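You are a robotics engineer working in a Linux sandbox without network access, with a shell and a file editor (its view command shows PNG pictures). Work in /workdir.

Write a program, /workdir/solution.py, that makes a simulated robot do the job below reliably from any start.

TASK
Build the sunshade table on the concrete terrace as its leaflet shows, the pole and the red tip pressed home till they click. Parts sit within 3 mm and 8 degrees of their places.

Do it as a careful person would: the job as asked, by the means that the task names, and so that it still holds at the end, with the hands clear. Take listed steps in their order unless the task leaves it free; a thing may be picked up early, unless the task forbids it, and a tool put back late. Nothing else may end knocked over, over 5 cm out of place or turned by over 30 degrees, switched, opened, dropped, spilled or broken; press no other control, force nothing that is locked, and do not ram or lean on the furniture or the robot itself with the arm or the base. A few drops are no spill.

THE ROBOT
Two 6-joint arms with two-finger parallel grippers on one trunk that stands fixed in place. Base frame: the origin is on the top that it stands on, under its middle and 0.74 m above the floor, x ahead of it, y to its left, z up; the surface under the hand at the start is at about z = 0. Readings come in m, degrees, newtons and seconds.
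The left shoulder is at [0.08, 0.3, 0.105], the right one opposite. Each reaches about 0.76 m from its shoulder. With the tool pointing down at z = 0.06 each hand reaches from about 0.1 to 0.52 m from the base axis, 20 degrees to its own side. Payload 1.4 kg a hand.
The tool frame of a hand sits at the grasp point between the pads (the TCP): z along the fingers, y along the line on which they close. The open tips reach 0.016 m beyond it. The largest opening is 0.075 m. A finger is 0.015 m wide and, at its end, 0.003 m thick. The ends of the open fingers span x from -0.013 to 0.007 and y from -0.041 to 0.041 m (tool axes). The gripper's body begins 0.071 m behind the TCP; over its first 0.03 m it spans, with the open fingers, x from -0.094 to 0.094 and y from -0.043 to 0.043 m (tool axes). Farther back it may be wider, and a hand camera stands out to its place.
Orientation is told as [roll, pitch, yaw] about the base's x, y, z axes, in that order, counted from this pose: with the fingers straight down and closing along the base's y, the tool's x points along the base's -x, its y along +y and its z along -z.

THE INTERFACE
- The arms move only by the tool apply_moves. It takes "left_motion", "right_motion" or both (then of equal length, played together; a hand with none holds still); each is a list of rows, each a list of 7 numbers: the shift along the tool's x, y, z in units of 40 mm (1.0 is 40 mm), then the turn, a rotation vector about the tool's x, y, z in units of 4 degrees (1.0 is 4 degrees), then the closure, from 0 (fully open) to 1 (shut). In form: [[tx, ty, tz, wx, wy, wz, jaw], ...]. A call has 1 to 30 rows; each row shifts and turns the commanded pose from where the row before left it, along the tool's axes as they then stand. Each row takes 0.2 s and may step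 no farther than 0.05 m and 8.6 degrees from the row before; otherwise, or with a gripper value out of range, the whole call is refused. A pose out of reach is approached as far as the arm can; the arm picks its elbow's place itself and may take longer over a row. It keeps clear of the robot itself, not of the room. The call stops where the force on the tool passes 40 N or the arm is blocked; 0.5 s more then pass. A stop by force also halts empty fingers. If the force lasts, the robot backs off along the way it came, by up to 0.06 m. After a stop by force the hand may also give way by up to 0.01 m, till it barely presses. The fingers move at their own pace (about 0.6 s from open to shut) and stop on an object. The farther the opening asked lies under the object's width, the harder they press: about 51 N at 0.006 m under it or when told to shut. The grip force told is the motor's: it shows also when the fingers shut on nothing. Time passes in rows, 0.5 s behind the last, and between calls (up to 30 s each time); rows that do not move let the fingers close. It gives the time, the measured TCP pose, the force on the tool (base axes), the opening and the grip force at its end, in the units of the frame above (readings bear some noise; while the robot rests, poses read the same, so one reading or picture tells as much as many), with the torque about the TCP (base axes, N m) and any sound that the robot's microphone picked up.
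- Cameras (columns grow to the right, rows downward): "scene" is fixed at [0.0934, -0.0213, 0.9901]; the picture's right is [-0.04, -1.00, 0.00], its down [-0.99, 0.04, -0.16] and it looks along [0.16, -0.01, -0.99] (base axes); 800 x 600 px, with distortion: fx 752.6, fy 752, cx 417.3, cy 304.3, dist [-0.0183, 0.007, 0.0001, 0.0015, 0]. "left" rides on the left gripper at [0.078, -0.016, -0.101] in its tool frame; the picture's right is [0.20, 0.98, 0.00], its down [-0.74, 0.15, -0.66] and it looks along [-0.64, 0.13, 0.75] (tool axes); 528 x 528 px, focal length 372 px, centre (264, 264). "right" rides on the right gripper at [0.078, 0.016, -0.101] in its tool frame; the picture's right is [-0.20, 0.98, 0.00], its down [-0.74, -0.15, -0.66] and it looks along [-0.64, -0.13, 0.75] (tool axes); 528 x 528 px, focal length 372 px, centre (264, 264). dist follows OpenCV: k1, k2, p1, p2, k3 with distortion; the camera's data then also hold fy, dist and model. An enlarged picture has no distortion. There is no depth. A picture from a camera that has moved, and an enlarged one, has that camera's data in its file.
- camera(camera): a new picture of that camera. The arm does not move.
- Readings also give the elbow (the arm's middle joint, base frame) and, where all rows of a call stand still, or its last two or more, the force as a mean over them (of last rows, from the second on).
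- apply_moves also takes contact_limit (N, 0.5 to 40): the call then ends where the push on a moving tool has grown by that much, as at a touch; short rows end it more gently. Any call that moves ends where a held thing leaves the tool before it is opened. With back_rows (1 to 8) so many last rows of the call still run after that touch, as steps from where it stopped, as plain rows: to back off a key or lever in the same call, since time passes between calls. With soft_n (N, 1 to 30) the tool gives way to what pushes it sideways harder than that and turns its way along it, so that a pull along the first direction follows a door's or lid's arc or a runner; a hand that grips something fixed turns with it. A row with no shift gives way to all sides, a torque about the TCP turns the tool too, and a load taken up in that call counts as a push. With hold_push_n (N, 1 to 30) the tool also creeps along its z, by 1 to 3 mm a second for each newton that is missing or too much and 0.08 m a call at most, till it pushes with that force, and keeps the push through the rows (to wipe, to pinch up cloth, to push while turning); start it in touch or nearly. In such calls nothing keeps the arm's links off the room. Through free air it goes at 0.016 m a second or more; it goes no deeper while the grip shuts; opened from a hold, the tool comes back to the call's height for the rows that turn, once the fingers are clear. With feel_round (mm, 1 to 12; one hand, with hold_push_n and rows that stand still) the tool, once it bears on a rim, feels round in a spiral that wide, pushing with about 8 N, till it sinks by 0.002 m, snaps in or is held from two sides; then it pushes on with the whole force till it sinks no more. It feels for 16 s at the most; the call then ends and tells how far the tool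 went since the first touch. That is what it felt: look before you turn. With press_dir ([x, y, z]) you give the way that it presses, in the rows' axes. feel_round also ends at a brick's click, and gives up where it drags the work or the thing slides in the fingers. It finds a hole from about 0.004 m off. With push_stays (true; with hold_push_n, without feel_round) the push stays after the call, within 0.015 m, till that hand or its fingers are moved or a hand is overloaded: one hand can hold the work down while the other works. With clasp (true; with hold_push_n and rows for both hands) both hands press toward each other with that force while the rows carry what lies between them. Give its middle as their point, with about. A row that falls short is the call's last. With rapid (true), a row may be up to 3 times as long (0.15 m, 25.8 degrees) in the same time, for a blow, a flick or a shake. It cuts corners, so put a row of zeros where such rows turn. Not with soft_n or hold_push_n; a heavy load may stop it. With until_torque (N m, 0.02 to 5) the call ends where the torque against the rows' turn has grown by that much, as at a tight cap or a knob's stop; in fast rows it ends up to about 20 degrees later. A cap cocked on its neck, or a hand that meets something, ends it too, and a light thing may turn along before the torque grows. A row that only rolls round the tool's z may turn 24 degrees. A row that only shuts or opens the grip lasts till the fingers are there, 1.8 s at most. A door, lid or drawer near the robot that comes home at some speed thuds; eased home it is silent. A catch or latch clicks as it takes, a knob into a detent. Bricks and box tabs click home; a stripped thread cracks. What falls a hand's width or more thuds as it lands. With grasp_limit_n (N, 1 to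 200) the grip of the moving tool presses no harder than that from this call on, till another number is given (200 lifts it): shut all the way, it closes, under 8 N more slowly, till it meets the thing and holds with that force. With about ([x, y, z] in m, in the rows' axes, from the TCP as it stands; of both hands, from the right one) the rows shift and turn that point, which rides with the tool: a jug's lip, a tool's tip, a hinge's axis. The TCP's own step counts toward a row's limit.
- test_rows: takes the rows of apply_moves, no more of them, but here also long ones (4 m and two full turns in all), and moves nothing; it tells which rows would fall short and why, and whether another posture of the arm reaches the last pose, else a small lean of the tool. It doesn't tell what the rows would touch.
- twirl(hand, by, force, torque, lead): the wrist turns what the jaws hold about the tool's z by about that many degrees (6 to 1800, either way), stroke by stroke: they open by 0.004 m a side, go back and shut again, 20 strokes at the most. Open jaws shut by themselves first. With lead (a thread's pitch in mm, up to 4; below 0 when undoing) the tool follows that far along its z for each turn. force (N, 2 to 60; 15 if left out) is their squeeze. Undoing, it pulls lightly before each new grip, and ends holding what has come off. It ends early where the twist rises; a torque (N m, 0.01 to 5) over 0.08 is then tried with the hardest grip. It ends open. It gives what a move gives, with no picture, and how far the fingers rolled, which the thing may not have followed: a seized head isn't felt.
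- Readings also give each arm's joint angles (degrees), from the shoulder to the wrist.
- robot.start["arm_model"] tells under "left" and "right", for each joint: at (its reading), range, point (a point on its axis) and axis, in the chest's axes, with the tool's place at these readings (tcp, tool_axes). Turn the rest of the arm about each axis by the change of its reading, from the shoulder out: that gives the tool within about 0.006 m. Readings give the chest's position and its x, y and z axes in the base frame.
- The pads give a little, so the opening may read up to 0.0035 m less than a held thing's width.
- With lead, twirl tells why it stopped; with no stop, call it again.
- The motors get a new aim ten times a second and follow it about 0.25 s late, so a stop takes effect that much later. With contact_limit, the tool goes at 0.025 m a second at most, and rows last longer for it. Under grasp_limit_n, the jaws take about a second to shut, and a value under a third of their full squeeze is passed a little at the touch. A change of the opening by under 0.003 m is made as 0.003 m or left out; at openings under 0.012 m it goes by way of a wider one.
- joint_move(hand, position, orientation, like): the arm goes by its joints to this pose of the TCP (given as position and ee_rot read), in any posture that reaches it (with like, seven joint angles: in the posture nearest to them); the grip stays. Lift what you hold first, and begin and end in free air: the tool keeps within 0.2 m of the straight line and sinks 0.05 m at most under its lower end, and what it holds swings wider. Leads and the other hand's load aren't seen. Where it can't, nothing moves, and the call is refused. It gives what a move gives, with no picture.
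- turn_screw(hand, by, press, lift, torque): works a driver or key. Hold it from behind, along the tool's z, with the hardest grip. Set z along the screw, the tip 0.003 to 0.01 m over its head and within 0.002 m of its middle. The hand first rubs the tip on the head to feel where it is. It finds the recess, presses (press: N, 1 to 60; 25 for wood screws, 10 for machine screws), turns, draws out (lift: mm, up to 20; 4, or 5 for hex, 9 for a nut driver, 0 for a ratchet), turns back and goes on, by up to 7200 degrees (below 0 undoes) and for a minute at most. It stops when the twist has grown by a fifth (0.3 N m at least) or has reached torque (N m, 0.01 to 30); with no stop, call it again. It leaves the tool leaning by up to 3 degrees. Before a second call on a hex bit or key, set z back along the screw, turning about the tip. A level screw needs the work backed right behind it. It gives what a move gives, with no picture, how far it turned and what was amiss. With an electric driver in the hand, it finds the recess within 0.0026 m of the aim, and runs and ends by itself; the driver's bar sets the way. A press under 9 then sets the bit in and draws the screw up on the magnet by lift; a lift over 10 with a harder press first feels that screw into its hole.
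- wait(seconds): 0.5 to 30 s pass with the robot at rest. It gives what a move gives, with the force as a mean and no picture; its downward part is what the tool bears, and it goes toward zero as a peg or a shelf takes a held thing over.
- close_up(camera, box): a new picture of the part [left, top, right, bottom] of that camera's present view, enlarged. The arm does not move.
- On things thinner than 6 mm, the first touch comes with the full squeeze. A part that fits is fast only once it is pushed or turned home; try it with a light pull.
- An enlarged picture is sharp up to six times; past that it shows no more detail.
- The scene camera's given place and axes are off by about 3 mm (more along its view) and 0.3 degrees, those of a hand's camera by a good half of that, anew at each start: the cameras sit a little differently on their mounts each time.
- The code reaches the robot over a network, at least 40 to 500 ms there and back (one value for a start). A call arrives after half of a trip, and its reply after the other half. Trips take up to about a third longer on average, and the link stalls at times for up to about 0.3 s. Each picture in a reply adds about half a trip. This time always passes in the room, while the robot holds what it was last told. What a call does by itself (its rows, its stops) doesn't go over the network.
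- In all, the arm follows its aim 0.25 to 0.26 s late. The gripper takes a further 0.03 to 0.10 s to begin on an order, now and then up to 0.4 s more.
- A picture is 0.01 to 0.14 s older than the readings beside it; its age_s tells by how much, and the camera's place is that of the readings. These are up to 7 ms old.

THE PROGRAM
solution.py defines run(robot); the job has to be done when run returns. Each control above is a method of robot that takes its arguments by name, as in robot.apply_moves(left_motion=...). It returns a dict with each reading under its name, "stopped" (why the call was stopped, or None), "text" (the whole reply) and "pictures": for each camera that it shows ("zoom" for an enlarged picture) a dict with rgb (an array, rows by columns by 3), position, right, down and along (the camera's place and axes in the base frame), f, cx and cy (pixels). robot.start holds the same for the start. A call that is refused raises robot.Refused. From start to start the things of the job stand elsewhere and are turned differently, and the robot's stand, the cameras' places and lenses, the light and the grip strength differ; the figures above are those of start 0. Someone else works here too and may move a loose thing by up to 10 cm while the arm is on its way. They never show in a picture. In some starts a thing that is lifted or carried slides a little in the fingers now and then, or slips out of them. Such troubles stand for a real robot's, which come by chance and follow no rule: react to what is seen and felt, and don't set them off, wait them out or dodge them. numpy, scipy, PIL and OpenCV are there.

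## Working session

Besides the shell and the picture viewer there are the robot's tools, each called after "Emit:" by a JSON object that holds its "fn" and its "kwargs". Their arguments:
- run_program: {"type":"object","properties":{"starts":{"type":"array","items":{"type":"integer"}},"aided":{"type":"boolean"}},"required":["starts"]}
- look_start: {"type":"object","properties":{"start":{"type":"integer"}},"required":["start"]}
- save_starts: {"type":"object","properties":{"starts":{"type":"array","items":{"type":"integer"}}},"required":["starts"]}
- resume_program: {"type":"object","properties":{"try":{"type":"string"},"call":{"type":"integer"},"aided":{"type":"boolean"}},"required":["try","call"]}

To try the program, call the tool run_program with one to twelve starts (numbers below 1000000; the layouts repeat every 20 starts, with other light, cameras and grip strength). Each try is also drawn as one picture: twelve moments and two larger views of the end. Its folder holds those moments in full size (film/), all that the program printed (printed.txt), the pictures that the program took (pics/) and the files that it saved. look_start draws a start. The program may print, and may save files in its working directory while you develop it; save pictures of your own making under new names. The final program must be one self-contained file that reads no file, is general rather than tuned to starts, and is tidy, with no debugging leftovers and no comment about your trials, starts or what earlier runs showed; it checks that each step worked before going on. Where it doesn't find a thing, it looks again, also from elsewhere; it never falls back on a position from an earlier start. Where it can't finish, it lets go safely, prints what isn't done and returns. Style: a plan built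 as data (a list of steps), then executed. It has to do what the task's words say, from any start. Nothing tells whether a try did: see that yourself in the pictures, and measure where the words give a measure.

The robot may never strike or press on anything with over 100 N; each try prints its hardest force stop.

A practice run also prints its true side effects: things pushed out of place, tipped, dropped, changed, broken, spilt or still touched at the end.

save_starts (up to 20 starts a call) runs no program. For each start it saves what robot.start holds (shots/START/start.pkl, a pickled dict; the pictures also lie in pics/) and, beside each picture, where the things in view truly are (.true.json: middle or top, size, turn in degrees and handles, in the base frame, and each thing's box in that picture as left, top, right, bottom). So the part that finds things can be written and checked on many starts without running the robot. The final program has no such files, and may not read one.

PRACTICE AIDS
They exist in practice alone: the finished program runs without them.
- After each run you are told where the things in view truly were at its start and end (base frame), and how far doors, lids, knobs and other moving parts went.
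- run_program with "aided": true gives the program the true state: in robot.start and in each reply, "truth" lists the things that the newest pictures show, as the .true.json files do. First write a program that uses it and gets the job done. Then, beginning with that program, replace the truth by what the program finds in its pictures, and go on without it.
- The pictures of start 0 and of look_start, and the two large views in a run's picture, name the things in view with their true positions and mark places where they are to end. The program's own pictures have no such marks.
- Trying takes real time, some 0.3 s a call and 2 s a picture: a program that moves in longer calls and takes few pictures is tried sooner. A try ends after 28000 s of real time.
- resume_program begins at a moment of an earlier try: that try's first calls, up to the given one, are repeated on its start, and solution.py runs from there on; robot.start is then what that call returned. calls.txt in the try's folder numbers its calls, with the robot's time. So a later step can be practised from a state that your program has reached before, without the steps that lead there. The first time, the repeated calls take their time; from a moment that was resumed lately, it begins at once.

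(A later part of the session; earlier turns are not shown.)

```bash
cd /workdir && cat src/75_sight.py src/70_grasp.py
```

```text
# ---------------------------------------------------------------- looking closely

# Ever larger slips in the fingers: step of the swing in degrees, spans of the slide in mm, and how unlikely it is.
SLIPS = (0, (4, 1, 0), 0), (1.5, (6, 1, 0), 0.1), (4, (12, 1, 9), 0.13), (9, (18, 1, 18), 0.16)


def plane_lattice(view, step, reach):
    return lattice(step, (reach, reach, 0), view.pose[:3, :3])


def swung(frame, pads, step):
    """A held part's pose, swung between the pads by up to eight steps either way."""
    return pads @ pose(about(1, np.unique(np.arange(-8, 9) * step))) @ inverse(pads) @ frame


def upright(off):
    """Whether a pose in a seat's frame stands on the seat's axis."""
    return norm(off[:2, 3]) < 2.5 * MM and norm(off[:2, 2]) < 6 * DEG


def misturn(off, kind):
    return abs(wrap(heading(off[:, 0]), kind.period * DEG)) if kind.pointed else 0.0


def seated(off, kind):
    return upright(off) and abs(off[2, 3]) < 2.5 * MM and misturn(off, kind) < 5.5 * DEG


class Gauge:
    """Measures parts with the hands' cameras: in the fingers, and against their seats."""

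    def __init__(self, bench, finder):
        self.bench, self.room, self.finder = bench, bench.room, finder

    def before_grip(self, arm, part):
        """Fits a part that lies under the open hand; tells whether it is still about where it was."""
        view = arm.look(part.middle, part.size + 45 * MM)
        centre = pose(place=part.middle)
        swings = np.arange(-12, 13, 3) * DEG if part.pose[2, 2] < 0.7 or part.kind.pointed else np.zeros(1)
        self.finder.refine(view, part, centre @ spin(swings) @ inverse(centre) @ part.pose, 10 * MM)
        if abs(part.lowest() - self.bench.ground(part.middle)) < 2.5 * MM:
            self.finder.prop_up(view, part)
        snap('before ' + part.name, [view], [part], self.room.blockers(), (part.middle, 0.5 * part.size + 0.015))  #D
        log('  relook', (part.middle - centre[:3, 3]) / MM)  #D
        return self.finder.borne_out([view], part, 0.45)

    def in_fingers(self, arm):
        """Fits the held part in its hand's picture with the least slip that explains it, and gives that view."""
        part, fits = arm.held, []
        view, blockers = arm.look(part.middle, part.size + 50 * MM), self.finder.others(part)
        pads, expected = arm.tool @ PADS, part.pose
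        before = arm.in_hand  #D
        aside = unit(np.cross(pads[:3, 1], pads[:3, 3] - view.eye))
        axes = np.c_[aside, pads[:3, 1], np.cross(aside, pads[:3, 1])]
        for swing, spans, handicap in SLIPS:
            shifts = lattice(1 * MM, np.array(spans) * MM, axes)
            part.pose = search([view], [part], swung(expected, pads, swing * DEG), shifts, blockers)[0][1]
            plays = [play([part], pads, (2, 1, 2), (1, 0.4 + swing, 1)), *part.leeway(0, 0)]
            fit([view], [part], plays, self.room.blockers())
            fits.append((self.finder.borne_out([view], part, 0.45) - handicap, part.pose))
            if fits[-1][0] > 0.72:
                break
        merit, part.pose = max(fits, key=lambda entry: entry[0])
        snap('held ' + part.name, [view], [part], self.room.blockers(), (part.middle, 0.5 * part.size + 0.015))  #D
        if merit <= 0:
            part.pose = expected
            raise Trouble('the %s is not seen in the fingers' % part.name)
        arm.hold(part)
        d = inverse(PADS) @ arm.in_hand @ inverse(before) @ PADS  #D
        log('  in hand', d[:3, 3] / MM, turn_of(d[:3, :3]) / DEG, 'width %.1f' % (arm.width / MM))  #D
        return view

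    def landmarks(self, step):
        """What a step's part is lined up with: the terrace and its stools, or the pole and what sits high on it."""
        if not step.on_pole:
            return [self.bench.terrace, *self.bench.built()]
        return [part for part in self.bench.built() if part.seat[2, 3] + part.shape.height > POLE_TOP - 50 * MM]

    def register(self, view, marks, riders=(), reach=9 * MM):
        """Shifts a view, and things that ride with its camera, till it shows landmarks in their places."""
        blockers = [thing for thing in self.room.blockers() if thing not in marks]
        if sum(len(view.outline(mark, blockers + marks)[0]) for mark in marks) < 30:
            return False
        shifts = plane_lattice(view, 0.6 * MM, reach)
        found = search([view], marks, [marks[0].pose], shifts, blockers, (reach / (20 * MM)) ** 2)[0][1]
        for item in view, *riders:
            item.pose = marks[0].pose @ inverse(found) @ item.pose
        return True

    def outlooks(self, arm, point, subjects, partner=None):
        """Postures in which the arm's camera sees things round a point from the side: angles, bearings, merits."""
        q, cameras = self.room.outlooks(arm, point, (0.18, 0.45), 20 * MM, partner)
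        rays = cameras[:, :3, 3] - point
        rise = unit(rays)[:, 2]
        merit = np.clip(1.25 - 1.3 * abs(rise - (0.2 if point[2] > 0.1 else 0.45)), 0, 1) * (1.2 - norm(rays))
        for thing in subjects:
            marks = carry(thing.pose, thing.shape.fixed_edges[:, :3] if thing.name in SURFACES else thing.shape.skin)
            marks = marks[np.argsort(norm(marks - point))[:max(100, len(marks) // 3)]]
            marks = marks[::1 + len(marks) // 25]
            blockers = [b for b in self.room.things() if b is not thing and b.gap(point[None, None], 0, limit=1) < 0.2]
            for i in np.flatnonzero(merit > 0.3):
                hidden = [b.hides(cameras[i, :3, 3], marks) for b in blockers + [self.room.other(arm).body()]]
                merit[i] *= np.sqrt(1 - np.any(hidden, 0).mean())
        return q, heading(rays), merit * (merit > 0.3)

    def line_up(self, arm, step, path):
        """Measures the held part against its seat from two sides; path is what the arm will pass through."""
        part, helper, marks = arm.held, self.room.other(arm), self.landmarks(step)
        landmark = marks[0]
        mouth = (self.bench.terrace.pose @ shift(0, step.seat[0] * MM, POLE_TOP if step.on_pole else DECK))[:3, 3]
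        centre, span = mouth + 15 * MM * EZ, max(2 * part.shape.radius + 40 * MM, 90 * MM if step.on_pole else 130 * MM)
        own = self.in_fingers(arm)
        views, good = [own], []
        if self.register(own, marks, [part], 4.5 * MM):
            arm.trust(own)
        q, bearings, merit = self.outlooks(helper, mouth, [part, landmark], path)
        for least_sine in 0.62, 0.54, 0.46, 0.1:
            taken = [heading(view.eye - mouth) for view in good or views[:self.shows(own, landmark)]]
            if not merit.any():
                break
            sides = abs(np.sin(bearings[:, None] - (np.array(taken) if taken else bearings))) * (1 if taken else merit)
            best = np.argmax(merit * (0.05 + np.minimum(sides.max(1), 0.9)))
            self.room.travel(helper, q[best])
            merit = merit * np.where(abs(wrap(bearings - bearings[best])) < 8 * DEG, 0.5, 1)
            view = helper.look(centre, span)
            self.register(view, marks)
            if self.reconcile(arm, [*views, view], marks, pose(place=mouth)):
                views.append(view)
                helper.trust(view)
            good = [view for view in views if self.shows(view, landmark) and self.shows(view, part)]
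            ways = np.array([heading(view.eye - mouth) for view in good])
            snap('line ' + part.name, views, [part, *marks], self.room.blockers(), (centre, span / 2))  #D
            log('  line up', (part.pose[:3, 3] - mouth) / MM, 'tilt', part.pose[:2, 2] / DEG, 'drift', (carry(arm.drift, mouth[None])[0] - mouth) / MM, 'ways', ways / DEG, [[round(100 * support([v], t, self.room.blockers())[0]) for t in (part, landmark)] for v in views])  #D
            if len(good) > 1 and abs(np.sin(ways[:, None] - ways)).max() > least_sine:
                return
        raise Trouble('the %s and its seat are not seen from two sides' % part.name)

    def reconcile(self, arm, views, marks, pivot):
        """Fits hand and held part to their own view and the other hand's; tells whether the last shows the part."""
        part, own, items = arm.held, views[0], [arm.held, *views, *marks]

        def adopt(poses):
            for item, frame in zip(items, poses):
                item.pose = frame
            arm.trust(own)
            arm.hold(part)

        before = [item.pose for item in items]
        outcomes = [(0, before)]
        for frame in self.locate(arm, views[-1]):
            pads = arm.tool @ PADS
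            adopt([frame, pose(place=(frame @ inverse(part.pose) @ pads - pads)[:3, 3]) @ own.pose])
            self.register(own, [part, *marks], reach=6 * MM)
            plays = [play([part], arm.tool @ PADS, 1, 1.5), play([own, part], pivot, 3, 0.4)]
            plays += [play([view], pivot, 2, 0.3) for view in views[1:]]
            plays += [loose for mark in marks[1:] for loose in mark.leeway(0.3, 1)]
            fit(views, [part, *marks], plays, self.room.blockers())
            adopt([item.pose for item in items])
            shown = sum(self.shows(view, thing) for view in views for thing in (part, marks[0]))
            outcomes.append((shown * self.shows(views[-1], part), [item.pose for item in items]))
            adopt(before)
        log('  outcomes', [(merit, poses[0][:2, 2] / DEG) for merit, poses in outcomes[1:]])  #D
        shown, poses = max(outcomes, key=lambda outcome: outcome[0])
        adopt(poses)
        return shown > 0

    def locate(self, arm, view):
        """Where the other hand's view has the held part: swung between the pads if that fits better, and not swung."""
        part = arm.held
        step = 1.5 * MM / part.size
        found = search([view], [part], swung(part.pose, arm.tool @ PADS, step), plane_lattice(view, 0.6 * MM, 10 * MM),
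                       self.finder.others(part))
        scores, frames = map(np.array, zip(*found))
        steps = norm(frames[:, :3, 2] - part.pose[:3, 2]) / step
        return frames[list(dict.fromkeys([np.argmax(scores - 0.003 * steps), np.argmin(steps)]))]

    def shows(self, view, thing):
        edges, _, seen = support([view], thing, self.room.blockers())
        return bool(edges > 0.5 and edges * seen > 11)

    def measure(self, arm, part, step, rises):
        """Fits a part near its present pose in one picture; gives its pose in its seat's frame, or None."""
        low = carry(part.pose, np.array([[0, 0, min(part.shape.height / 2, 30 * MM)]]))[0]
        view = arm.look(low, max(2 * part.shape.radius + 40 * MM, 130 * MM))
        marks = [self.bench.terrace, *self.bench.built()]
        self.register(view, self.landmarks(step) if low[2] > 0.09 else marks)
        swings = np.arange(-20, 20, 2.5) * DEG if part.kind.pointed else np.zeros(1)
        aside = unit(np.cross(view.eye - low, EZ))
        shifts = lattice(0.6 * MM, (4 * MM, 0, rises), np.c_[aside, np.cross(EZ, aside), EZ])
        fits = []
        for tilts, handicap in ((), 0), ((4, 8, 12), 0.1):
            frames = part.rockings(part.pose[:3, 3], tilts) if tilts else part.pose @ spin(swings)
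            part.pose = search([view], [part], frames, shifts, self.finder.others(part))[0][1]
            plays = [*part.leeway((0.7, 0.7, 3), 1.5), play([view], pose(place=low), 1.5, 0.3)]
            fit([view], [part, *marks], plays, self.room.blockers())
            fits.append((self.finder.borne_out([view], part, 0.55) - handicap, part.pose))
            if fits[-1][0] > 0.7:
                break
        merit, part.pose = max(fits, key=lambda entry: entry[0])
        snap('measure ' + part.name, [view], [part, *marks], self.room.blockers(), (low, 0.065))  #D
        off = inverse(self.bench.terrace.pose @ seat_of(step)) @ part.pose
        log('  measured', off[:3, 3] / MM, 'tilt', off[:2, 2] / DEG, 'turn %.1f' % (wrap(heading(off[:, 0]), part.kind.period * DEG) / DEG))  #D
        return off if merit > 0 else None

    def check_entry(self, arm, step):
        """Makes sure that the held part has entered its seat: by the other hand's camera, or else by its own."""
        part = arm.held
        off = self.measure(self.room.other(arm), part, step, 10 * MM)
        part.pose = arm.tool @ arm.in_hand
        if off is None:
            self.in_fingers(arm)
            off = inverse(self.bench.terrace.pose @ seat_of(step)) @ part.pose
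            log('  by own camera', off[:3, 3] / MM)  #D
        if off[2, 3] > (step.mouth - step.seat[1] - 2) * MM or norm(off[:2, 3]) > 2.5 * MM:
            raise Trouble('the %s has not found its way in' % part.name)

    def turned_canopies(self):
        """The canopies on the pole that the scene camera shows turned out of their places, from below."""
        turned = []
        for step, part in zip(PLAN, self.bench.built()):
            if part.kind.pointed:
                view, expected = self.bench.look(part.middle, part.size), part.pose
                self.finder.refine(view, part, expected @ spin(np.arange(-20, 20, 2) * DEG), 4 * MM)
                off = inverse(self.bench.terrace.pose @ seat_of(step)) @ part.pose
                snap('review ' + part.name, [view], [part], self.room.blockers())  #D
                log('  review', part.name, off[:3, 3] / MM, 'turn %.1f' % (misturn(off, part.kind) / DEG))  #D
                if self.finder.borne_out([view], part, 0.6) and misturn(off, part.kind) > 6 * DEG:
                    turned.append(part)
                else:
                    part.pose = expected
        return turned

    def inspect(self, part, step):
        """Looks at a part that was let go at its seat, from up to three sides; gives what measure gives."""
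        guess, point = part.pose, carry(part.pose, np.array([[0, 0, min(part.shape.height / 2, 30 * MM)]]))[0]
        sides = [(merit, arm, q, bearing) for arm in self.room.arms
                 for q, bearing, merit in zip(*self.outlooks(arm, point, [part]))]
        for _ in range(3):
            sides = [side for side in sides if side[0] and self.room.gap(side[1], side[2][None])[0] > 18 * MM]
            if sides:
                _, arm, q, bearing = max(sides, key=lambda side: side[0] - 0.3 * norm((side[2] - side[1].q) * LEVER))
                self.room.travel(arm, q)
                off = self.measure(arm, part, step, 15 * MM)
                if off is not None:
                    return off
                part.pose, sides = guess, [side for side in sides if abs(wrap(side[3] - bearing)) > 25 * DEG]
        return None


# ---------------------------------------------------------------- choosing grasps
# A grasp is the tool's pose in the part's frame.  A round part looks the same after a turn about its axis,
# so a grasp stands for all its turns, and the turn is chosen anew for picking up and for putting down.

TILTS = np.arange(-180, 180, 7.5) * DEG
DROPS = np.array([60, 45, 32, 22, 14, 7, 0]) * MM
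HOVER = 12 * MM
PRESS_LEVER = 140 * MM
SPREADS = np.array([20, 11, 6]) * MM
CARES = 1, 0.5, 0.15
Grasps = namedtuple('Grasps', 'poses cost')
Pick = namedtuple('Pick', 'cost part arm part_pose tool spread stop', defaults=(None,) * 6)


def grasps_of(kind):
    """All grasps at which only the pads meet the part."""
    hold, tilt, turns = combine(range(len(kind.holds)), TILTS, np.arange(0, kind.period, 10) * DEG)
    height, depth = np.array(kind.holds)[hold].T * MM
    poses = shift(z=height) @ spin(turns) @ pose(about(1, np.pi - tilt)) @ shift(z=-depth)
    body, gaps = Thing('part', kind.shape, np.eye(4)), []
    for grasp in poses:
        finger = FINGER + [0, grip_width(kind.shape, grasp) / 2 + 2.5 * MM, 0, 0]
        balls = np.vstack([PALM, finger, finger * [1, -1, 1, 1]])
        gaps.append(body.gap(carry(grasp, balls[:, :3])[None], balls[:, 3], NIMBLE[-len(balls):])[0])
    keep = np.array(gaps) > 5 * MM
    return Grasps(poses[keep], 0.8 * hold[keep] + (8 * MM / np.array(gaps)[keep]) ** 2)


def grip_width(shape, grasp):
    """A shape's width where the fingers meet it."""
    return shape.width((grasp @ PADS)[..., 2, 3].clip(2 * MM, shape.height - 2 * MM))


def leverage(arm, q):
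    """The lever on the soft wrist joints of a push straight down."""
    frames = arm.frames(q)
    return norm(frames[-1][..., :2, 3] - frames[2][..., :2, 3])


class Planner:
    """Finds the hand and the grasp that bring a part from where it is to where it should be.

    whim is how much chance has a say, so that another attempt goes another way.
    care is the share of the usual margins that is kept; it is less where nothing else will do.
    """

    def __init__(self, bench):
        self.bench, self.room, self.whim, self.care = bench, bench.room, 0, 1
        self.grasps = {part: grasps_of(part.kind) for part in self.room.parts}

    def headroom(self, part, frame, tool):
        """How far a tool has to rise to have its fingers clear of a part at a pose, and the part off the pole."""
        rise = np.maximum(carry(frame, part.shape.skin)[:, 2].max() - tool[..., 2, 3] + 28 * MM, 30 * MM)
        threaded = part.kind is not POLE and norm((frame - self.bench.terrace.pose)[:2, 3]) < 6 * MM
        return np.maximum(rise, POLE_TOP + HOVER - frame[2, 3]) if threaded else rise

    def turned(self, part, frame, grasps):
        return frame @ spin(np.arange(0, 360, part.kind.period) * DEG) @ grasps[:, None]

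    def strain(self, arm, part, frame, tools, rises, spread):
        """The cost of each tool pose at each rise over a part at a pose; infinite from where it can't be reached.

        spread is how much wider than the part the fingers have to open.
        """
        cost = np.full((len(rises), *tools.shape[:2]), np.inf)
        care = self.care
        live = (care * abs(tools[..., 2, 1]) < 0.2) & (tools[..., 2, 2] < 0.35)
        widths = np.round(grip_width(part.shape, inverse(frame) @ tools), 3)
        close = [thing for thing in self.room.things() if thing.name in SURFACES or thing in self.bench.built()]
        for level, rise in enumerate(rises):
            q = arm.solve(shift(z=rise) @ tools)
            live &= arm.chain.usable(q, care) & (q[..., 2] > (12 + 20 * care) * DEG)
            for width in np.unique(widths[live]):
                these = live & (widths == width)
                gap = self.room.gap(arm, q[these], min(width + spread, JAW), np.zeros((0, 3)), [part], close)
                live[these] = gap > care * 5 * MM
                cost[level][these] = (10 * MM / gap.clip(1 * MM)) ** 2
            awkward = (q[..., 4] / (45 * DEG)) ** 2 + (8 * DEG / arm.chain.slack(q).clip(DEG)) ** 2
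            awkward += sum(20 * np.exp(-(norm((q - stop) * LEVER) / 0.07) ** 2) for stop in arm.stops)
            cost[level] = np.where(live, cost[level] + awkward, np.inf)
        return np.maximum.accumulate(cost)

    def hidden(self, part, frame, eyes):
        """For each of some eyes, whether another part hides the middle of a part at a pose."""
        middle = Thing(part.name, part.shape, frame).middle
        near = [other for other in self.room.parts if other is not part and other.pose is not None
                and 0 < other.gap(middle[None, None], 0, limit=0.15)[0] < 0.15]
        return np.any([other.hides(middle, eyes) for other in near], 0)

    def on_table(self, arm, part, frame, grasps, spread=SPREADS[0], press=False):
        """For each grasp: the cost and the tool's pose at its best turn, with the part at rest at a pose."""
        tools = self.turned(part, frame, grasps)
        rise = self.headroom(part, frame, tools)
        short = (1 - self.care) * 2.5 * MM  # at a pinch, the fingers may come to rest on something just before the end
        cost = self.strain(arm, part, frame, tools, [rise, rise / 2, short], spread)[-1]
        live = np.isfinite(cost)
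        cost[live] += 8 * self.hidden(part, frame, (shift(z=rise) @ tools @ arm.mount)[live][:, :3, 3])
        if press:
            cost += (leverage(arm, arm.solve(tools)) / (20 * MM)) ** 2
        else:
            cost += (np.arccos(np.clip(-tools[..., 2, 2], -1, 1)) / (40 * DEG)) ** 2
        return cost.min(1), tools[range(len(tools)), cost.argmin(1)]

    def on_seat(self, arm, part, step, grasps):
        """For each grasp: the cost, and the tool's pose where it lets the part go at or over its seat."""
        seat = self.bench.terrace.pose @ seat_of(step)
        tools = self.turned(part, seat, grasps)
        travel = (step.mouth - step.seat[1]) * MM
        drops = DROPS[DROPS < travel - 10 * MM] if step.on_pole and not step.press else np.zeros(1)
        rises = [self.headroom(part, seat, tools), *np.arange(travel, drops[0], -25 * MM), *drops]
        cost = self.strain(arm, part, seat, tools, rises, 12 * MM)[-len(drops):] + drops[:, None, None] / (12 * MM)
        if step.press:
            cost += (leverage(arm, arm.solve(tools)) / (30 * MM)) ** 2
        if step.on_pole and part.shape.radius < 30 * MM:  # the hand's camera should see the pole beside the part
            cost += 4 * (unit(carry(grasps, arm.mount[None, :3, 3]))[..., 2] > 0.85)
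        cost = cost.swapaxes(0, 1).reshape(len(grasps), -1)
        drop, turns = np.unravel_index(cost.argmin(1), (len(drops), tools.shape[1]))
        return cost.min(1), shift(z=drops[drop]) @ tools[range(len(tools)), turns]

    def pick(self, part, frame, afterwards, spreads=SPREADS, press=False):
        """The best way to pick a part up at a pose, given each arm's cost of what follows with each grasp."""
        grasps, best = self.grasps[part], Pick(np.inf)
        ends = part.ends(frame) if part.kind.two_way else [frame]
        for narrow, spread in enumerate(spreads):
            for end in ends if best.cost > 4 * narrow + 2 else ():
                for arm, later in afterwards.items():
                    keep = np.isfinite(later)
                    if keep.any():
                        cost, tools = self.on_table(arm, part, end, grasps.poses[keep], spread, press)
                        cost += later[keep] + grasps.cost[keep] + 4 * narrow
                        cost += self.whim * (self.room.random.random(len(cost)) + self.room.random.random())
                        if cost.min() < best.cost:
                            best = Pick(cost.min(), part, arm, end, tools[cost.argmin()], spread)
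        return best

    def free_places(self, part, near):
        """Poses on the table or the board at which the part may be left, nearest to a point first."""
        spots = np.transpose(combine(np.arange(0.2, 0.5, 0.02), np.arange(-0.36, 0.37, 0.02), 0.0))
        room = 0.5 * part.size + 8 * MM
        rim = room * about(2, np.arange(8) * np.pi / 4)[:, :, 0]
        levels = np.array([[self.bench.ground(spot + to) for to in rim] for spot in spots])
        spots[:, 2] = levels[:, 0]
        gaps = np.min([thing.gap(spots[:, None] + 5 * MM * EZ, room) for thing in self.room.things()
                       if thing is not part and thing.name not in ('table', 'board')], 0)
        order = np.argsort(norm(spots - near) - 3 * gaps.clip(0, 40 * MM))
        chosen = []
        for i in order[((np.ptp(levels, axis=1) == 0) & (gaps > 10 * MM))[order]]:
            if all(norm(spots[i] - spot) > 0.09 for spot in chosen):
                chosen.append(spots[i])
        return pose(place=np.array(chosen).reshape(-1, 3))

    def stopovers(self, part):
        """Poses at which a part may be laid down for a while."""
        frames = part.resting()
        frames = frames[frames[:, 2, 2] < 0.5 if part.kind is POLE else frames[:, 2, 2] > -0.5][::1 + len(frames) // 14]
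        frames = [frame for place in self.free_places(part, part.middle)[:4] for frame in place @ frames]
        return frames + [self.bench.held_by_board(POLE)] * (part.kind is POLE)

    def drop_off(self, arm, wanted):
        """A pose for the held part at rest, the one wanted if possible, and the lift over it at which to let go."""
        part, grasp = arm.held, inverse(arm.in_hand)[None]
        for frames in [] if wanted is None else [wanted], self.stopovers(part):
            for lift, self.care in zip(shift(z=np.array([0, 2, 5, 12, 30]) * MM), (0.4, 0.3, 0.2, 0.1, 0.1)):
                options = [self.on_table(arm, part, lift @ frame, grasp, SPREADS[1]) for frame in frames]
                cost, tools = min(options, key=lambda option: option[0][0], default=([np.inf], None))
                if np.isfinite(cost[0]):
                    return inverse(lift) @ tools[0] @ arm.in_hand, lift
        raise Trouble('there is no room to put the %s down' % part.name)

    def release(self, arm, step):
        """The pose at or over its seat at which the held part is to be let go."""
        for self.care in 0.4, 0.05:
            cost, tools = self.on_seat(arm, arm.held, step, inverse(arm.in_hand)[None])
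            if np.isfinite(cost[0]):
                return tools[0] @ arm.in_hand
        raise Trouble('the %s sits badly in the fingers' % arm.held.name)

    def plan_press(self, part):
        """The pick of a part in its seat from which a hand can push best."""
        anyhow = {arm: np.zeros(len(self.grasps[part].poses)) for arm in self.room.arms}
        for self.care in CARES:
            best = self.pick(part, part.pose, anyhow, press=True)
            if best.arm:
                return best
        raise Trouble('no hand reaches the %s from above' % part.name)

    def plan(self, parts, step):
        """The best pick of one of some parts for a step."""
        for self.care in CARES:
            best = min((self.way_for(part, step) for part in parts), key=lambda pick: pick.cost)
            if best.arm:
                return best
        for part in parts:
            part.lose()
        raise Trouble('no grasp reaches the %s' % step.kind.name)

    def way_for(self, part, step):
        """The best pick of a part; its stop, if it has one, is a pose to lay the part down at on the way."""
        grasps = self.grasps[part].poses
        seating = {arm: self.on_seat(arm, part, step, grasps)[0] for arm in self.room.arms}
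        best = self.pick(part, part.pose, seating)
        log('plan', part.name, best.arm and best.arm.hand, '%.1f' % best.cost)  #D
        for frame in self.stopovers(part) if best.cost > 12 else ():
            onward = 4 + self.pick(part, frame, seating, SPREADS[:1]).cost
            if onward < best.cost - 1:
                first = self.pick(part, part.pose, {arm: onward + self.on_table(arm, part, frame, grasps)[0]
                                                    for arm in self.room.arms})
                if first.cost < best.cost:
                    best = first._replace(stop=frame)
                    log('  via', frame[:3, 3] / MM, frame[:3, 2], first.arm.hand, '%.1f, onward %.1f' % (first.cost, onward))  #D
            if best.cost < 12:
                break
        return best


def seat_of(step):
    return shift(0, *np.array(step.seat) * MM) @ spin(-90 * DEG)
```

```bash
cd /workdir && cat src/65_find.py src/25_kit.py
```

```text
# ---------------------------------------------------------------- finding the parts

class Finder:
    """Keeps the parts' poses up to date."""

    def __init__(self, bench):
        self.bench, self.room, self.ransacked = bench, bench.room, False

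    def others(self, part):
        return [thing for thing in self.room.blockers() if thing is not part]

    def loose(self):
        """The parts that lie about, the largest first."""
        held = [arm.held for arm in self.room.arms]
        parts = [part for part in self.room.parts if part.seat is None and part not in held]
        return sorted(parts, key=lambda part: -part.shape.radius)

    def borne_out(self, views, part, least, colour=0.25):
        """The share of a part's edges that show; 0 if it is too small, or if little more and little colour show."""
        edges, colours, seen = support(views, part, self.room.blockers())
        log('  support', part.name, '%.2f %.2f %d' % (edges, colours, seen))  #D
        return edges * (seen > 15 and edges > least and edges + colours > least + colour)

    def blots(self, view, part):
        """The pixels round which a view has most of a part's colour, leaving out what is known."""
        likeness = view.likeness(part.shape.colours[-1][0]).copy()
        for other in self.room.parts:
            if other is not part and other.pose is not None:
                corners = view.pixels(carry(other.pose, other.shape.skin)).clip(-9999, 9999).astype('i4')
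                cv2.fillConvexPoly(likeness, cv2.convexHull(corners), 0)
        blockers = [b for b in self.room.blockers() if b not in self.room.parts and b is not self.bench.terrace]
        ray = view.eye - view.on_level(view.centre, 0)
        size = part.shape.radius * view.focal / norm(ray) * np.sqrt(unit(ray)[2])
        heat, blots = cv2.GaussianBlur(likeness, (0, 0), 0.6 * size), []
        for _ in range(40):
            _, peak, _, pixel = cv2.minMaxLoc(heat)
            if peak < 0.15 or len(blots) == 4:
                break
            cv2.circle(heat, pixel, int(2 * size), 0, -1)
            point = view.on_level(np.array(pixel), 15 * MM)[None]
            if CLUTTER.distance(point)[0] < 0.15 and view.shows(point, blockers)[0]:
                blots.append(np.array(pixel))
        return blots

    def poses_at(self, view, part, pixel):
        """A part's poses at rest that have the middle of its colour at a pixel."""
        found = []
        for frame in part.resting():
            centre = carry(frame, part.shape.colours[-1][1]).mean(0)
            levels = [self.bench.ground(view.on_level(pixel, centre[2] + z)) for z in (0, BOARD.high[2], DECK)]
            found += [pose(place=view.on_level(pixel, centre[2] + z) - centre) @ frame
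                      for z in {*levels[:2], max(levels)}]
        return found

    def guesses(self, view, part):
        """The likeliest poses of a part that lies about in a whole view."""
        blockers, found = self.others(part), []
        if part.kind.holder:
            for tile in shift(*combine((0.17, 0.33, 0.49), np.arange(-0.4, 0.41, 0.16), BOARD.high[2])):
                found += search([view], [part], tile @ part.resting(), lattice(3 * MM, (0.082, 0.082, 0)), [])[:1]
        else:
            reach = 6 * MM + 0.3 * part.shape.radius
            for pixel in self.blots(view, part):
                near = lattice(reach / 6, (reach, reach, 0))
                found += search([view], [part], self.poses_at(view, part, pixel), near, blockers)[:1]
        return [frame for _, frame in sorted(found, key=lambda entry: -entry[0])[:4]]

    def sunk(self, part, frame):
        """How deep a part at a pose would reach into the board, the pole's stand or the terrace."""
        skin, slabs = carry(frame[None], part.shape.skin), (self.bench.board, self.bench.stand, self.bench.terrace)
        return max(0, *(-slab.gap(skin, 0)[0] - 1 * MM for slab in slabs))

    def likeliest(self, view, part, frames, step, reach):
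        """Of some poses with level shifts, the one that best matches a view and is neither sunk nor aloft."""
        def likelihood(entry):
            score, frame = entry
            middle = carry(frame, part.shape.height / 2 * EZ[None])[0]
            aloft = max(0, part.lowest(frame) - self.bench.ground(middle))
            return score - (self.sunk(part, frame) + 0.1 * aloft + 0.02 * middle[2]) / (12 * MM)

        found = search([view], [part], frames, lattice(step, (reach, reach, 0)), self.others(part))
        return max(found, key=likelihood)[1]

    def refine(self, view, part, frames, reach):
        """Fits a part that lies about to a close view, starting from the best of some poses."""
        part.pose = self.likeliest(view, part, frames, 1 * MM, reach)
        if part.kind.pointed:
            frames, shifts = part.rockings(part.pose[:3, 3], (3.5, 7)), lattice(0.6 * MM, (3 * MM,) * 3)
            part.pose = search([view], [part], frames, shifts, self.others(part))[0][1]
        fit([view], [part], part.leeway((3, 3, 1), 2), self.room.blockers())

    def prop_up(self, view, part):
        """Tilts a part that doesn't look as if it lay flat, keeping its lowest point's level, if that fits better."""
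        def merit():
            return support([view], part, self.room.blockers())[0] - self.sunk(part, part.pose) / (8 * MM)

        flat, flat_merit, level = part.pose, merit(), part.lowest()
        if flat_merit > 0.75:
            return
        for tilts, step in ((8, 16, 24, 32), 1.5 * MM), ((4, 8), 1 * MM), ((2, 4), 0.6 * MM), ((1, 2), 0.6 * MM):
            frames, ray = part.rockings(part.middle, tilts), view.eye - part.middle
            frames = pose(place=np.outer(level - part.lowest(frames), ray / ray[2])) @ frames
            part.pose = self.likeliest(view, part, frames, step, 5 * step)
        fit([view], [part], part.leeway((2, 2, 0.5), 1), self.room.blockers())
        log('  propped %.2f for %.2f' % (merit(), flat_merit), 'tilt %.1f' % (np.arccos(np.clip(part.pose[2, 2], -1, 1)) / DEG))  #D
        if merit() < max(flat_merit + 0.08, 0.65):
            part.pose = flat

    def examine(self, camera, part, guess, on_holder=False):
        """Fits the part to an enlarged picture round a guess; gives the fit's merit, 0 if it is not there."""
        part.pose = guess
        view = camera.look(part.middle, part.size + 40 * MM)
        if on_holder:
            leans = np.arange(0.7, 6.5, 0.7) if part.kind is POLE else ()
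            self.refine(view, part, part.rockings(guess[:3, 3] + 7 * MM * EZ, leans, 36), 1 * MM)
        else:
            pixel = view.pixels(carry(guess, part.shape.colours[-1][1]).mean(0))
            self.refine(view, part, self.poses_at(view, part, pixel), 10 * MM)
            self.prop_up(view, part)
        snap('find ' + part.name, [view], [part], self.room.blockers(), (part.middle, 0.5 * part.size + 0.015))  #D
        in_sight = view.shows(carry(part.pose, part.shape.skin), self.others(part)).mean()
        plausible = in_sight > 0.4 and (on_holder or self.sunk(part, part.pose) < 4 * MM)
        least = 0.7 if part.kind.holder and not on_holder else 0.55  # the wooden parts look much like the table
        return self.borne_out([view], part, least, 0.5) * in_sight * plausible

    def seek(self, camera, view, part):
        """Looks for a part on its holder, if it has one, and then all over a whole view."""
        if part.kind.holder:
            home = self.bench.held_by_board(part.kind)
            if view.shows(carry(home, part.shape.skin), self.others(part)).mean() < 0.4:
                return
            if self.examine(camera, part, home, on_holder=True):
                return
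        part.pose, found = None, [(0, None)]
        for guess in self.guesses(view, part):
            found.append((self.examine(camera, part, guess), part.pose))
            if found[-1][0] > 0.68:
                break
        part.pose = max(found, key=lambda entry: entry[0])[1]
        if part.kind is POLE and part.pose is not None:  # its ends look alike, but it topples away from its foot
            part.pose = min(part.ends(part.pose), key=lambda end: norm(end[:3, 3] - part.last_foot))

    def sweep(self, camera):
        """Looks with one camera for the parts that are missing, and drops those that have gone."""
        view = camera.look()
        if camera is self.bench:
            self.bench.follow_terrace()
            for part in self.loose():
                if part.pose is not None:
                    edges, colours, seen = support([view], part, self.room.blockers())
                    if seen > 30 and (colours < 0.3 or edges + colours < 0.8):
                        log('gone', part.name, '%.2f %.2f %d' % (edges, colours, seen))  #D
                        part.lose()
        for part in self.loose():
            if part.pose is None:
                self.seek(camera, view, part)
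                compare(self.bench, part)  #D

    def survey(self, kind):
        """Brings all poses up to date, looking again from elsewhere for what is missing; gives the parts of a kind."""
        bench = self.bench

        def found():
            return [part for part in self.loose() if part.kind is kind and part.pose is not None]

        def content():
            return all(part.pose is not None for part in self.loose()) or self.ransacked and found()

        for choice in range(3):
            bench.rest(choice=choice)
            self.sweep(bench)
            if content():
                return found()
        for y, x in zip(*combine((0.3, -0.3, 0.1, -0.1, 0.48, -0.48), (0.22, 0.45))):
            arm, spot = bench.arms[int(y < 0)], np.array([x, y, 0])
            bench.rest(self.room.other(arm))
            q, cameras = self.room.outlooks(arm, spot, (0.28, 0.4), 30 * MM)
            if len(q):
                self.room.travel(arm, q[unit(cameras[:, :3, 3] - spot)[:, 2].argmax()])
                self.sweep(arm)
            if content():
                break
        self.ransacked = True
        bench.rest()
        if not found():
            raise Trouble('the %s is nowhere to be seen' % kind.name)
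        return found()

# ---------------------------------------------------------------- the kit
# The terrace and what stands about it are given in the frame of the site: on the table
# under the terrace's middle, x toward the leaflet, y along the work board.

COLOURS = {  # hue and its spread in degrees, least and most saturation, least brightness
    'yellow': (46, 10, 0.56, 2, 0.14), 'white': (0, 400, -0.02, 0.3, 0.14), 'wood': (36, 12, 0.33, 0.85, 0.14),
    'blue': (207, 25, 0.25, 2, 0.14), 'pink': (339, 17, 0.26, 0.8, 0.14), 'lavender': (305, 80, 0.008, 0.22, 0.14),
    'red': (4, 15, 0.52, 2, 0.04)}
SURFACES = ('table', 'board', 'terrace')
DECK = 24 * MM
POLE_TOP = 157 * MM
WELL = 48 * MM
POINTS = 9
BORE = 4.45
HUB = 8.95


def terrace_marks():
    lines = [segment((x, -67 * MM, DECK), (x, 67 * MM, DECK), 4 * MM, 1) for x in np.arange(-40, 41, 20) * MM]
    lines += [segment((-52 * MM, y, DECK), (52 * MM, y, DECK), 4 * MM, 1) for y in np.arange(-50, 51, 20) * MM]
    lines, rims = np.vstack(lines), []
    for y, radius in (-WELL, 13.7 * MM), (0, 5.8 * MM), (WELL, 13.7 * MM):
        lines = lines[np.hypot(lines[:, 0], lines[:, 1] - y) > radius + 3 * MM]
        rims.append(circle(radius, DECK, y))
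    return rims + [lines]


def canopy(radius, notch_height, shoulder, height, colour):
    angles = np.arange(2 * POINTS) * np.pi / POINTS
    radii = np.tile([radius, 0.87 * radius], POINTS)
    star = np.c_[radii * np.cos(angles), radii * np.sin(angles), np.tile([0.7, notch_height], POINTS)]
    return Lathe([(radius, 0.5), (0.87 * radius, notch_height - 0.3), (HUB, shoulder), (HUB, height)],
                 [(HUB, shoulder), (HUB, height), (BORE, height)], [(colour, 3, height + 1)], star)


def tube(radius, height, colour):
    rings = [(r, z) for r in (BORE, radius) for z in (0, height)]
    return Lathe([(radius, 0), (radius, height)], rings, [(colour, -1, height + 1)])


TERRACE = Box((-55, -70, 6), (55, 70, 24), marks=terrace_marks())
BOARD = Box((-110, -300, 0), (130, 300, 6), 10)
STAND = Box((35, 222, 6), (75, 262, 24))
POLE_ROOM = Lathe([(4, 0), (18, 147)])
PEG = Lathe([(3.5, 0), (3.5, 10)])
PEGS = (-50, 135, 6), (-50, 205, 6), (50, 150, 6)
BOARD_COLOUR = np.array([186, 186, 172])
TABLE = Box((-2000, -2000, -50), (2000, 2000, 0), 1000)
WALL = Box((370, -2000, 0), (500, 2000, 2000), 1000)
POOLSIDE = Box((-90, -800, 0), (200, -480, 95), 1000)
OTHER_LEAFLET = Box((130, -1200, 0), (500, -440, 280), 1000)
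LEAFLET = Box((0, -210, -3), (305, 210, 0), 8)
LEAFLET_ROOM = Box((-5, -220, -15), (312, 220, 4), 1000)
LEAFLET_SLOPE = 60 * DEG
CLUTTER = Box((140, -500, 0), (700, 500, 60), 1000)
ARM_FOOT = Box((-50, -130, 0), (50, 130, 58), 1000)
BOOM = Box((-300, -55, 0), (55, 55, 1000), 1000)


class Kind(namedtuple('Kind', 'name shape holds squeeze leans pointed two_way holder', defaults=(False, False, None))):
    """A kind of part.

    holds: (height on the part's axis, place along the fingers) in mm, best first.  squeeze: grip force in N.
    leans: the tilts in degrees at which it can rest.  pointed: its rim is a star, so that its turn matters.
    two_way: both ends are alike.  holder: where the board keeps it, in mm.
    """

    @property
    def period(self):
        """A turn in degrees after which it looks the same."""
        return 360 // POINTS if self.pointed else 10


STOOL = Kind('stool', Lathe([(10.9, 0), (12, 1.2), (12, 28.9), (14, 29), (14, 35.5), (12.5, 37)],
                            [(12, 1.2), (12, 28.9), (14, 29), (13.6, 36.3)], [('white', -1, 27), ('yellow', 29.5, 38)]),
             holds=[(33, 7), (33, 10), (14, 7)], squeeze=20, leans=(0, 86, 180))
POLE = Kind('bamboo pole', Lathe([(3, 0), (4, 1), (4, 146), (3, 147)], colours=[('wood', -1, 148)]),
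            holds=[(134, 5), (110, 13)], squeeze=40, leans=(90, 0), holder=(55, 242, 10))
SHORT_SLEEVE = Kind('short blue sleeve', tube(8, 30, 'blue'),
                    holds=[(21, 7), (21, 11), (21, 13)], squeeze=12, leans=(0, 90), two_way=True)
LONG_SLEEVE = Kind('long pink sleeve', tube(8, 50, 'pink'),
                   holds=[(40, 7), (38, 11), (38, 13)], squeeze=12, leans=(0, 90), two_way=True)
TABLE_TOP = Kind('round table top', tube(27.8, 8, 'wood'),
                 holds=[(4, 10), (6, 13)], squeeze=20, leans=(0,), two_way=True, holder=(50, 150, 11))
LARGE_CANOPY = Kind('large canopy', canopy(64, 3.4, 25.6, 42.3, 'lavender'),
                    holds=[(37, 9), (38, 12)], squeeze=12, leans=(0,), pointed=True)
SMALL_CANOPY = Kind('small canopy', canopy(34, 2, 13.5, 28.3, 'pink'),
                    holds=[(23, 9), (24, 12)], squeeze=12, leans=(0,), pointed=True)
TIP = Kind('red tip', Lathe([(7, 0), (7, 15), (3.9, 20), (1, 21)],
                            [(4.3, 0), (7, 0), (7, 15), (3.9, 20)], [('red', -1, 22)]),
           holds=[(11, 12), (9, 13), (8, 15), (13, 12), (12, 14.5)], squeeze=20, leans=(0, 90))


class Part(Thing):
    """A part of the kit; seat is its pose on the terrace once it is built in."""

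    def __init__(self, kind):
        super().__init__(kind.name, kind.shape)
        self.kind, self.seat, self.clicked, self.last_foot = kind, None, False, np.zeros(3)

    def lose(self):
        self.pose, self.last_foot = None, self.pose[:3, 3]

    def ends(self, frame):
        """A pose, and the same with its ends swapped; neither if it would stand on its head."""
        swapped = frame @ shift(z=self.shape.height) @ pose(about(1, np.pi))
        return [end for end in (frame, swapped) if end[2, 2] > -0.5]

    @property
    def pivot(self):
        """The frame that it rocks about: at its foot if it stands, else at its middle."""
        return self.pose if self.pose[2, 2] > 0.7 else pose(self.pose[:3, :3], self.middle)

    @property
    def size(self):
        return norm(self.shape.high - self.shape.low)

    def lowest(self, frames=None):
        """The height of its lowest point, at its own pose or at others."""
        return carry(self.pose if frames is None else frames, self.shape.skin)[..., 2].min(-1)

    def resting(self):
        """Its poses at rest on the level z = 0, with its middle over the origin."""
        frames = []
        for lean in self.kind.leans:
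            period = (180 if self.kind.two_way else 360) if lean % 180 else self.kind.period
            turns = np.arange(0, period, 4 if self.size > 0.09 else 10) * DEG
            leaning = pose(about(1, lean * DEG)) @ shift(z=-self.shape.height / 2)
            frames += list(shift(z=-self.lowest(leaning)) @ spin(turns) @ leaning)
        return np.array(frames)

    def leeway(self, shift_mm, tilt_deg):
        """Play for a fit: shifts along the base's axes, tilts and, for a canopy, its turn."""
        return [play([self], self.pivot, 0, (tilt_deg, tilt_deg, 4 * self.kind.pointed)),
                play([self], pose(place=self.middle), shift_mm, 0)]

    def rockings(self, pivot, tilts, ways=8):
        """Its pose, and that pose with its axis tilted every way about a point by each of some degrees."""
        tilt, way = combine(np.array(tilts) * DEG, np.arange(ways) * 2 * np.pi / ways)
        hinge = pose(self.pose[:3, :3], pivot)
        tilted = hinge @ spin(way) @ pose(about(1, tilt)) @ spin(-way) @ inverse(hinge) @ self.pose
        return np.array([self.pose, *tilted])


# ---------------------------------------------------------------- the plan
# seat: y and z of the part's foot on the terrace, in mm.  mouth: the foot's height when the fit begins.
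# on_pole: it goes over the pole, not into the terrace.  press: it is pressed till it clicks, with up to so many N.

Step = namedtuple('Step', 'name kind seat mouth on_pole press', defaults=(False, 0))

PLAN = [
    Step('stool into the left well', STOOL, (48, 10.5), 24),
    Step('stool into the right well', STOOL, (-48, 10.5), 24),
    Step('pole into the terrace', POLE, (0, 10), 24, press=39),
    Step('short sleeve onto the pole', SHORT_SLEEVE, (0, 24), 157, on_pole=True),
    Step('table top onto the pole', TABLE_TOP, (0, 54), 157, on_pole=True),
    Step('long sleeve onto the pole', LONG_SLEEVE, (0, 62), 157, on_pole=True),
    Step('large canopy onto the pole', LARGE_CANOPY, (0, 88), 133, on_pole=True),
    Step('small canopy onto the pole', SMALL_CANOPY, (0, 118), 145, on_pole=True),
    Step('red tip onto the pole', TIP, (0, 147.5), 157, on_pole=True, press=24),
]
```

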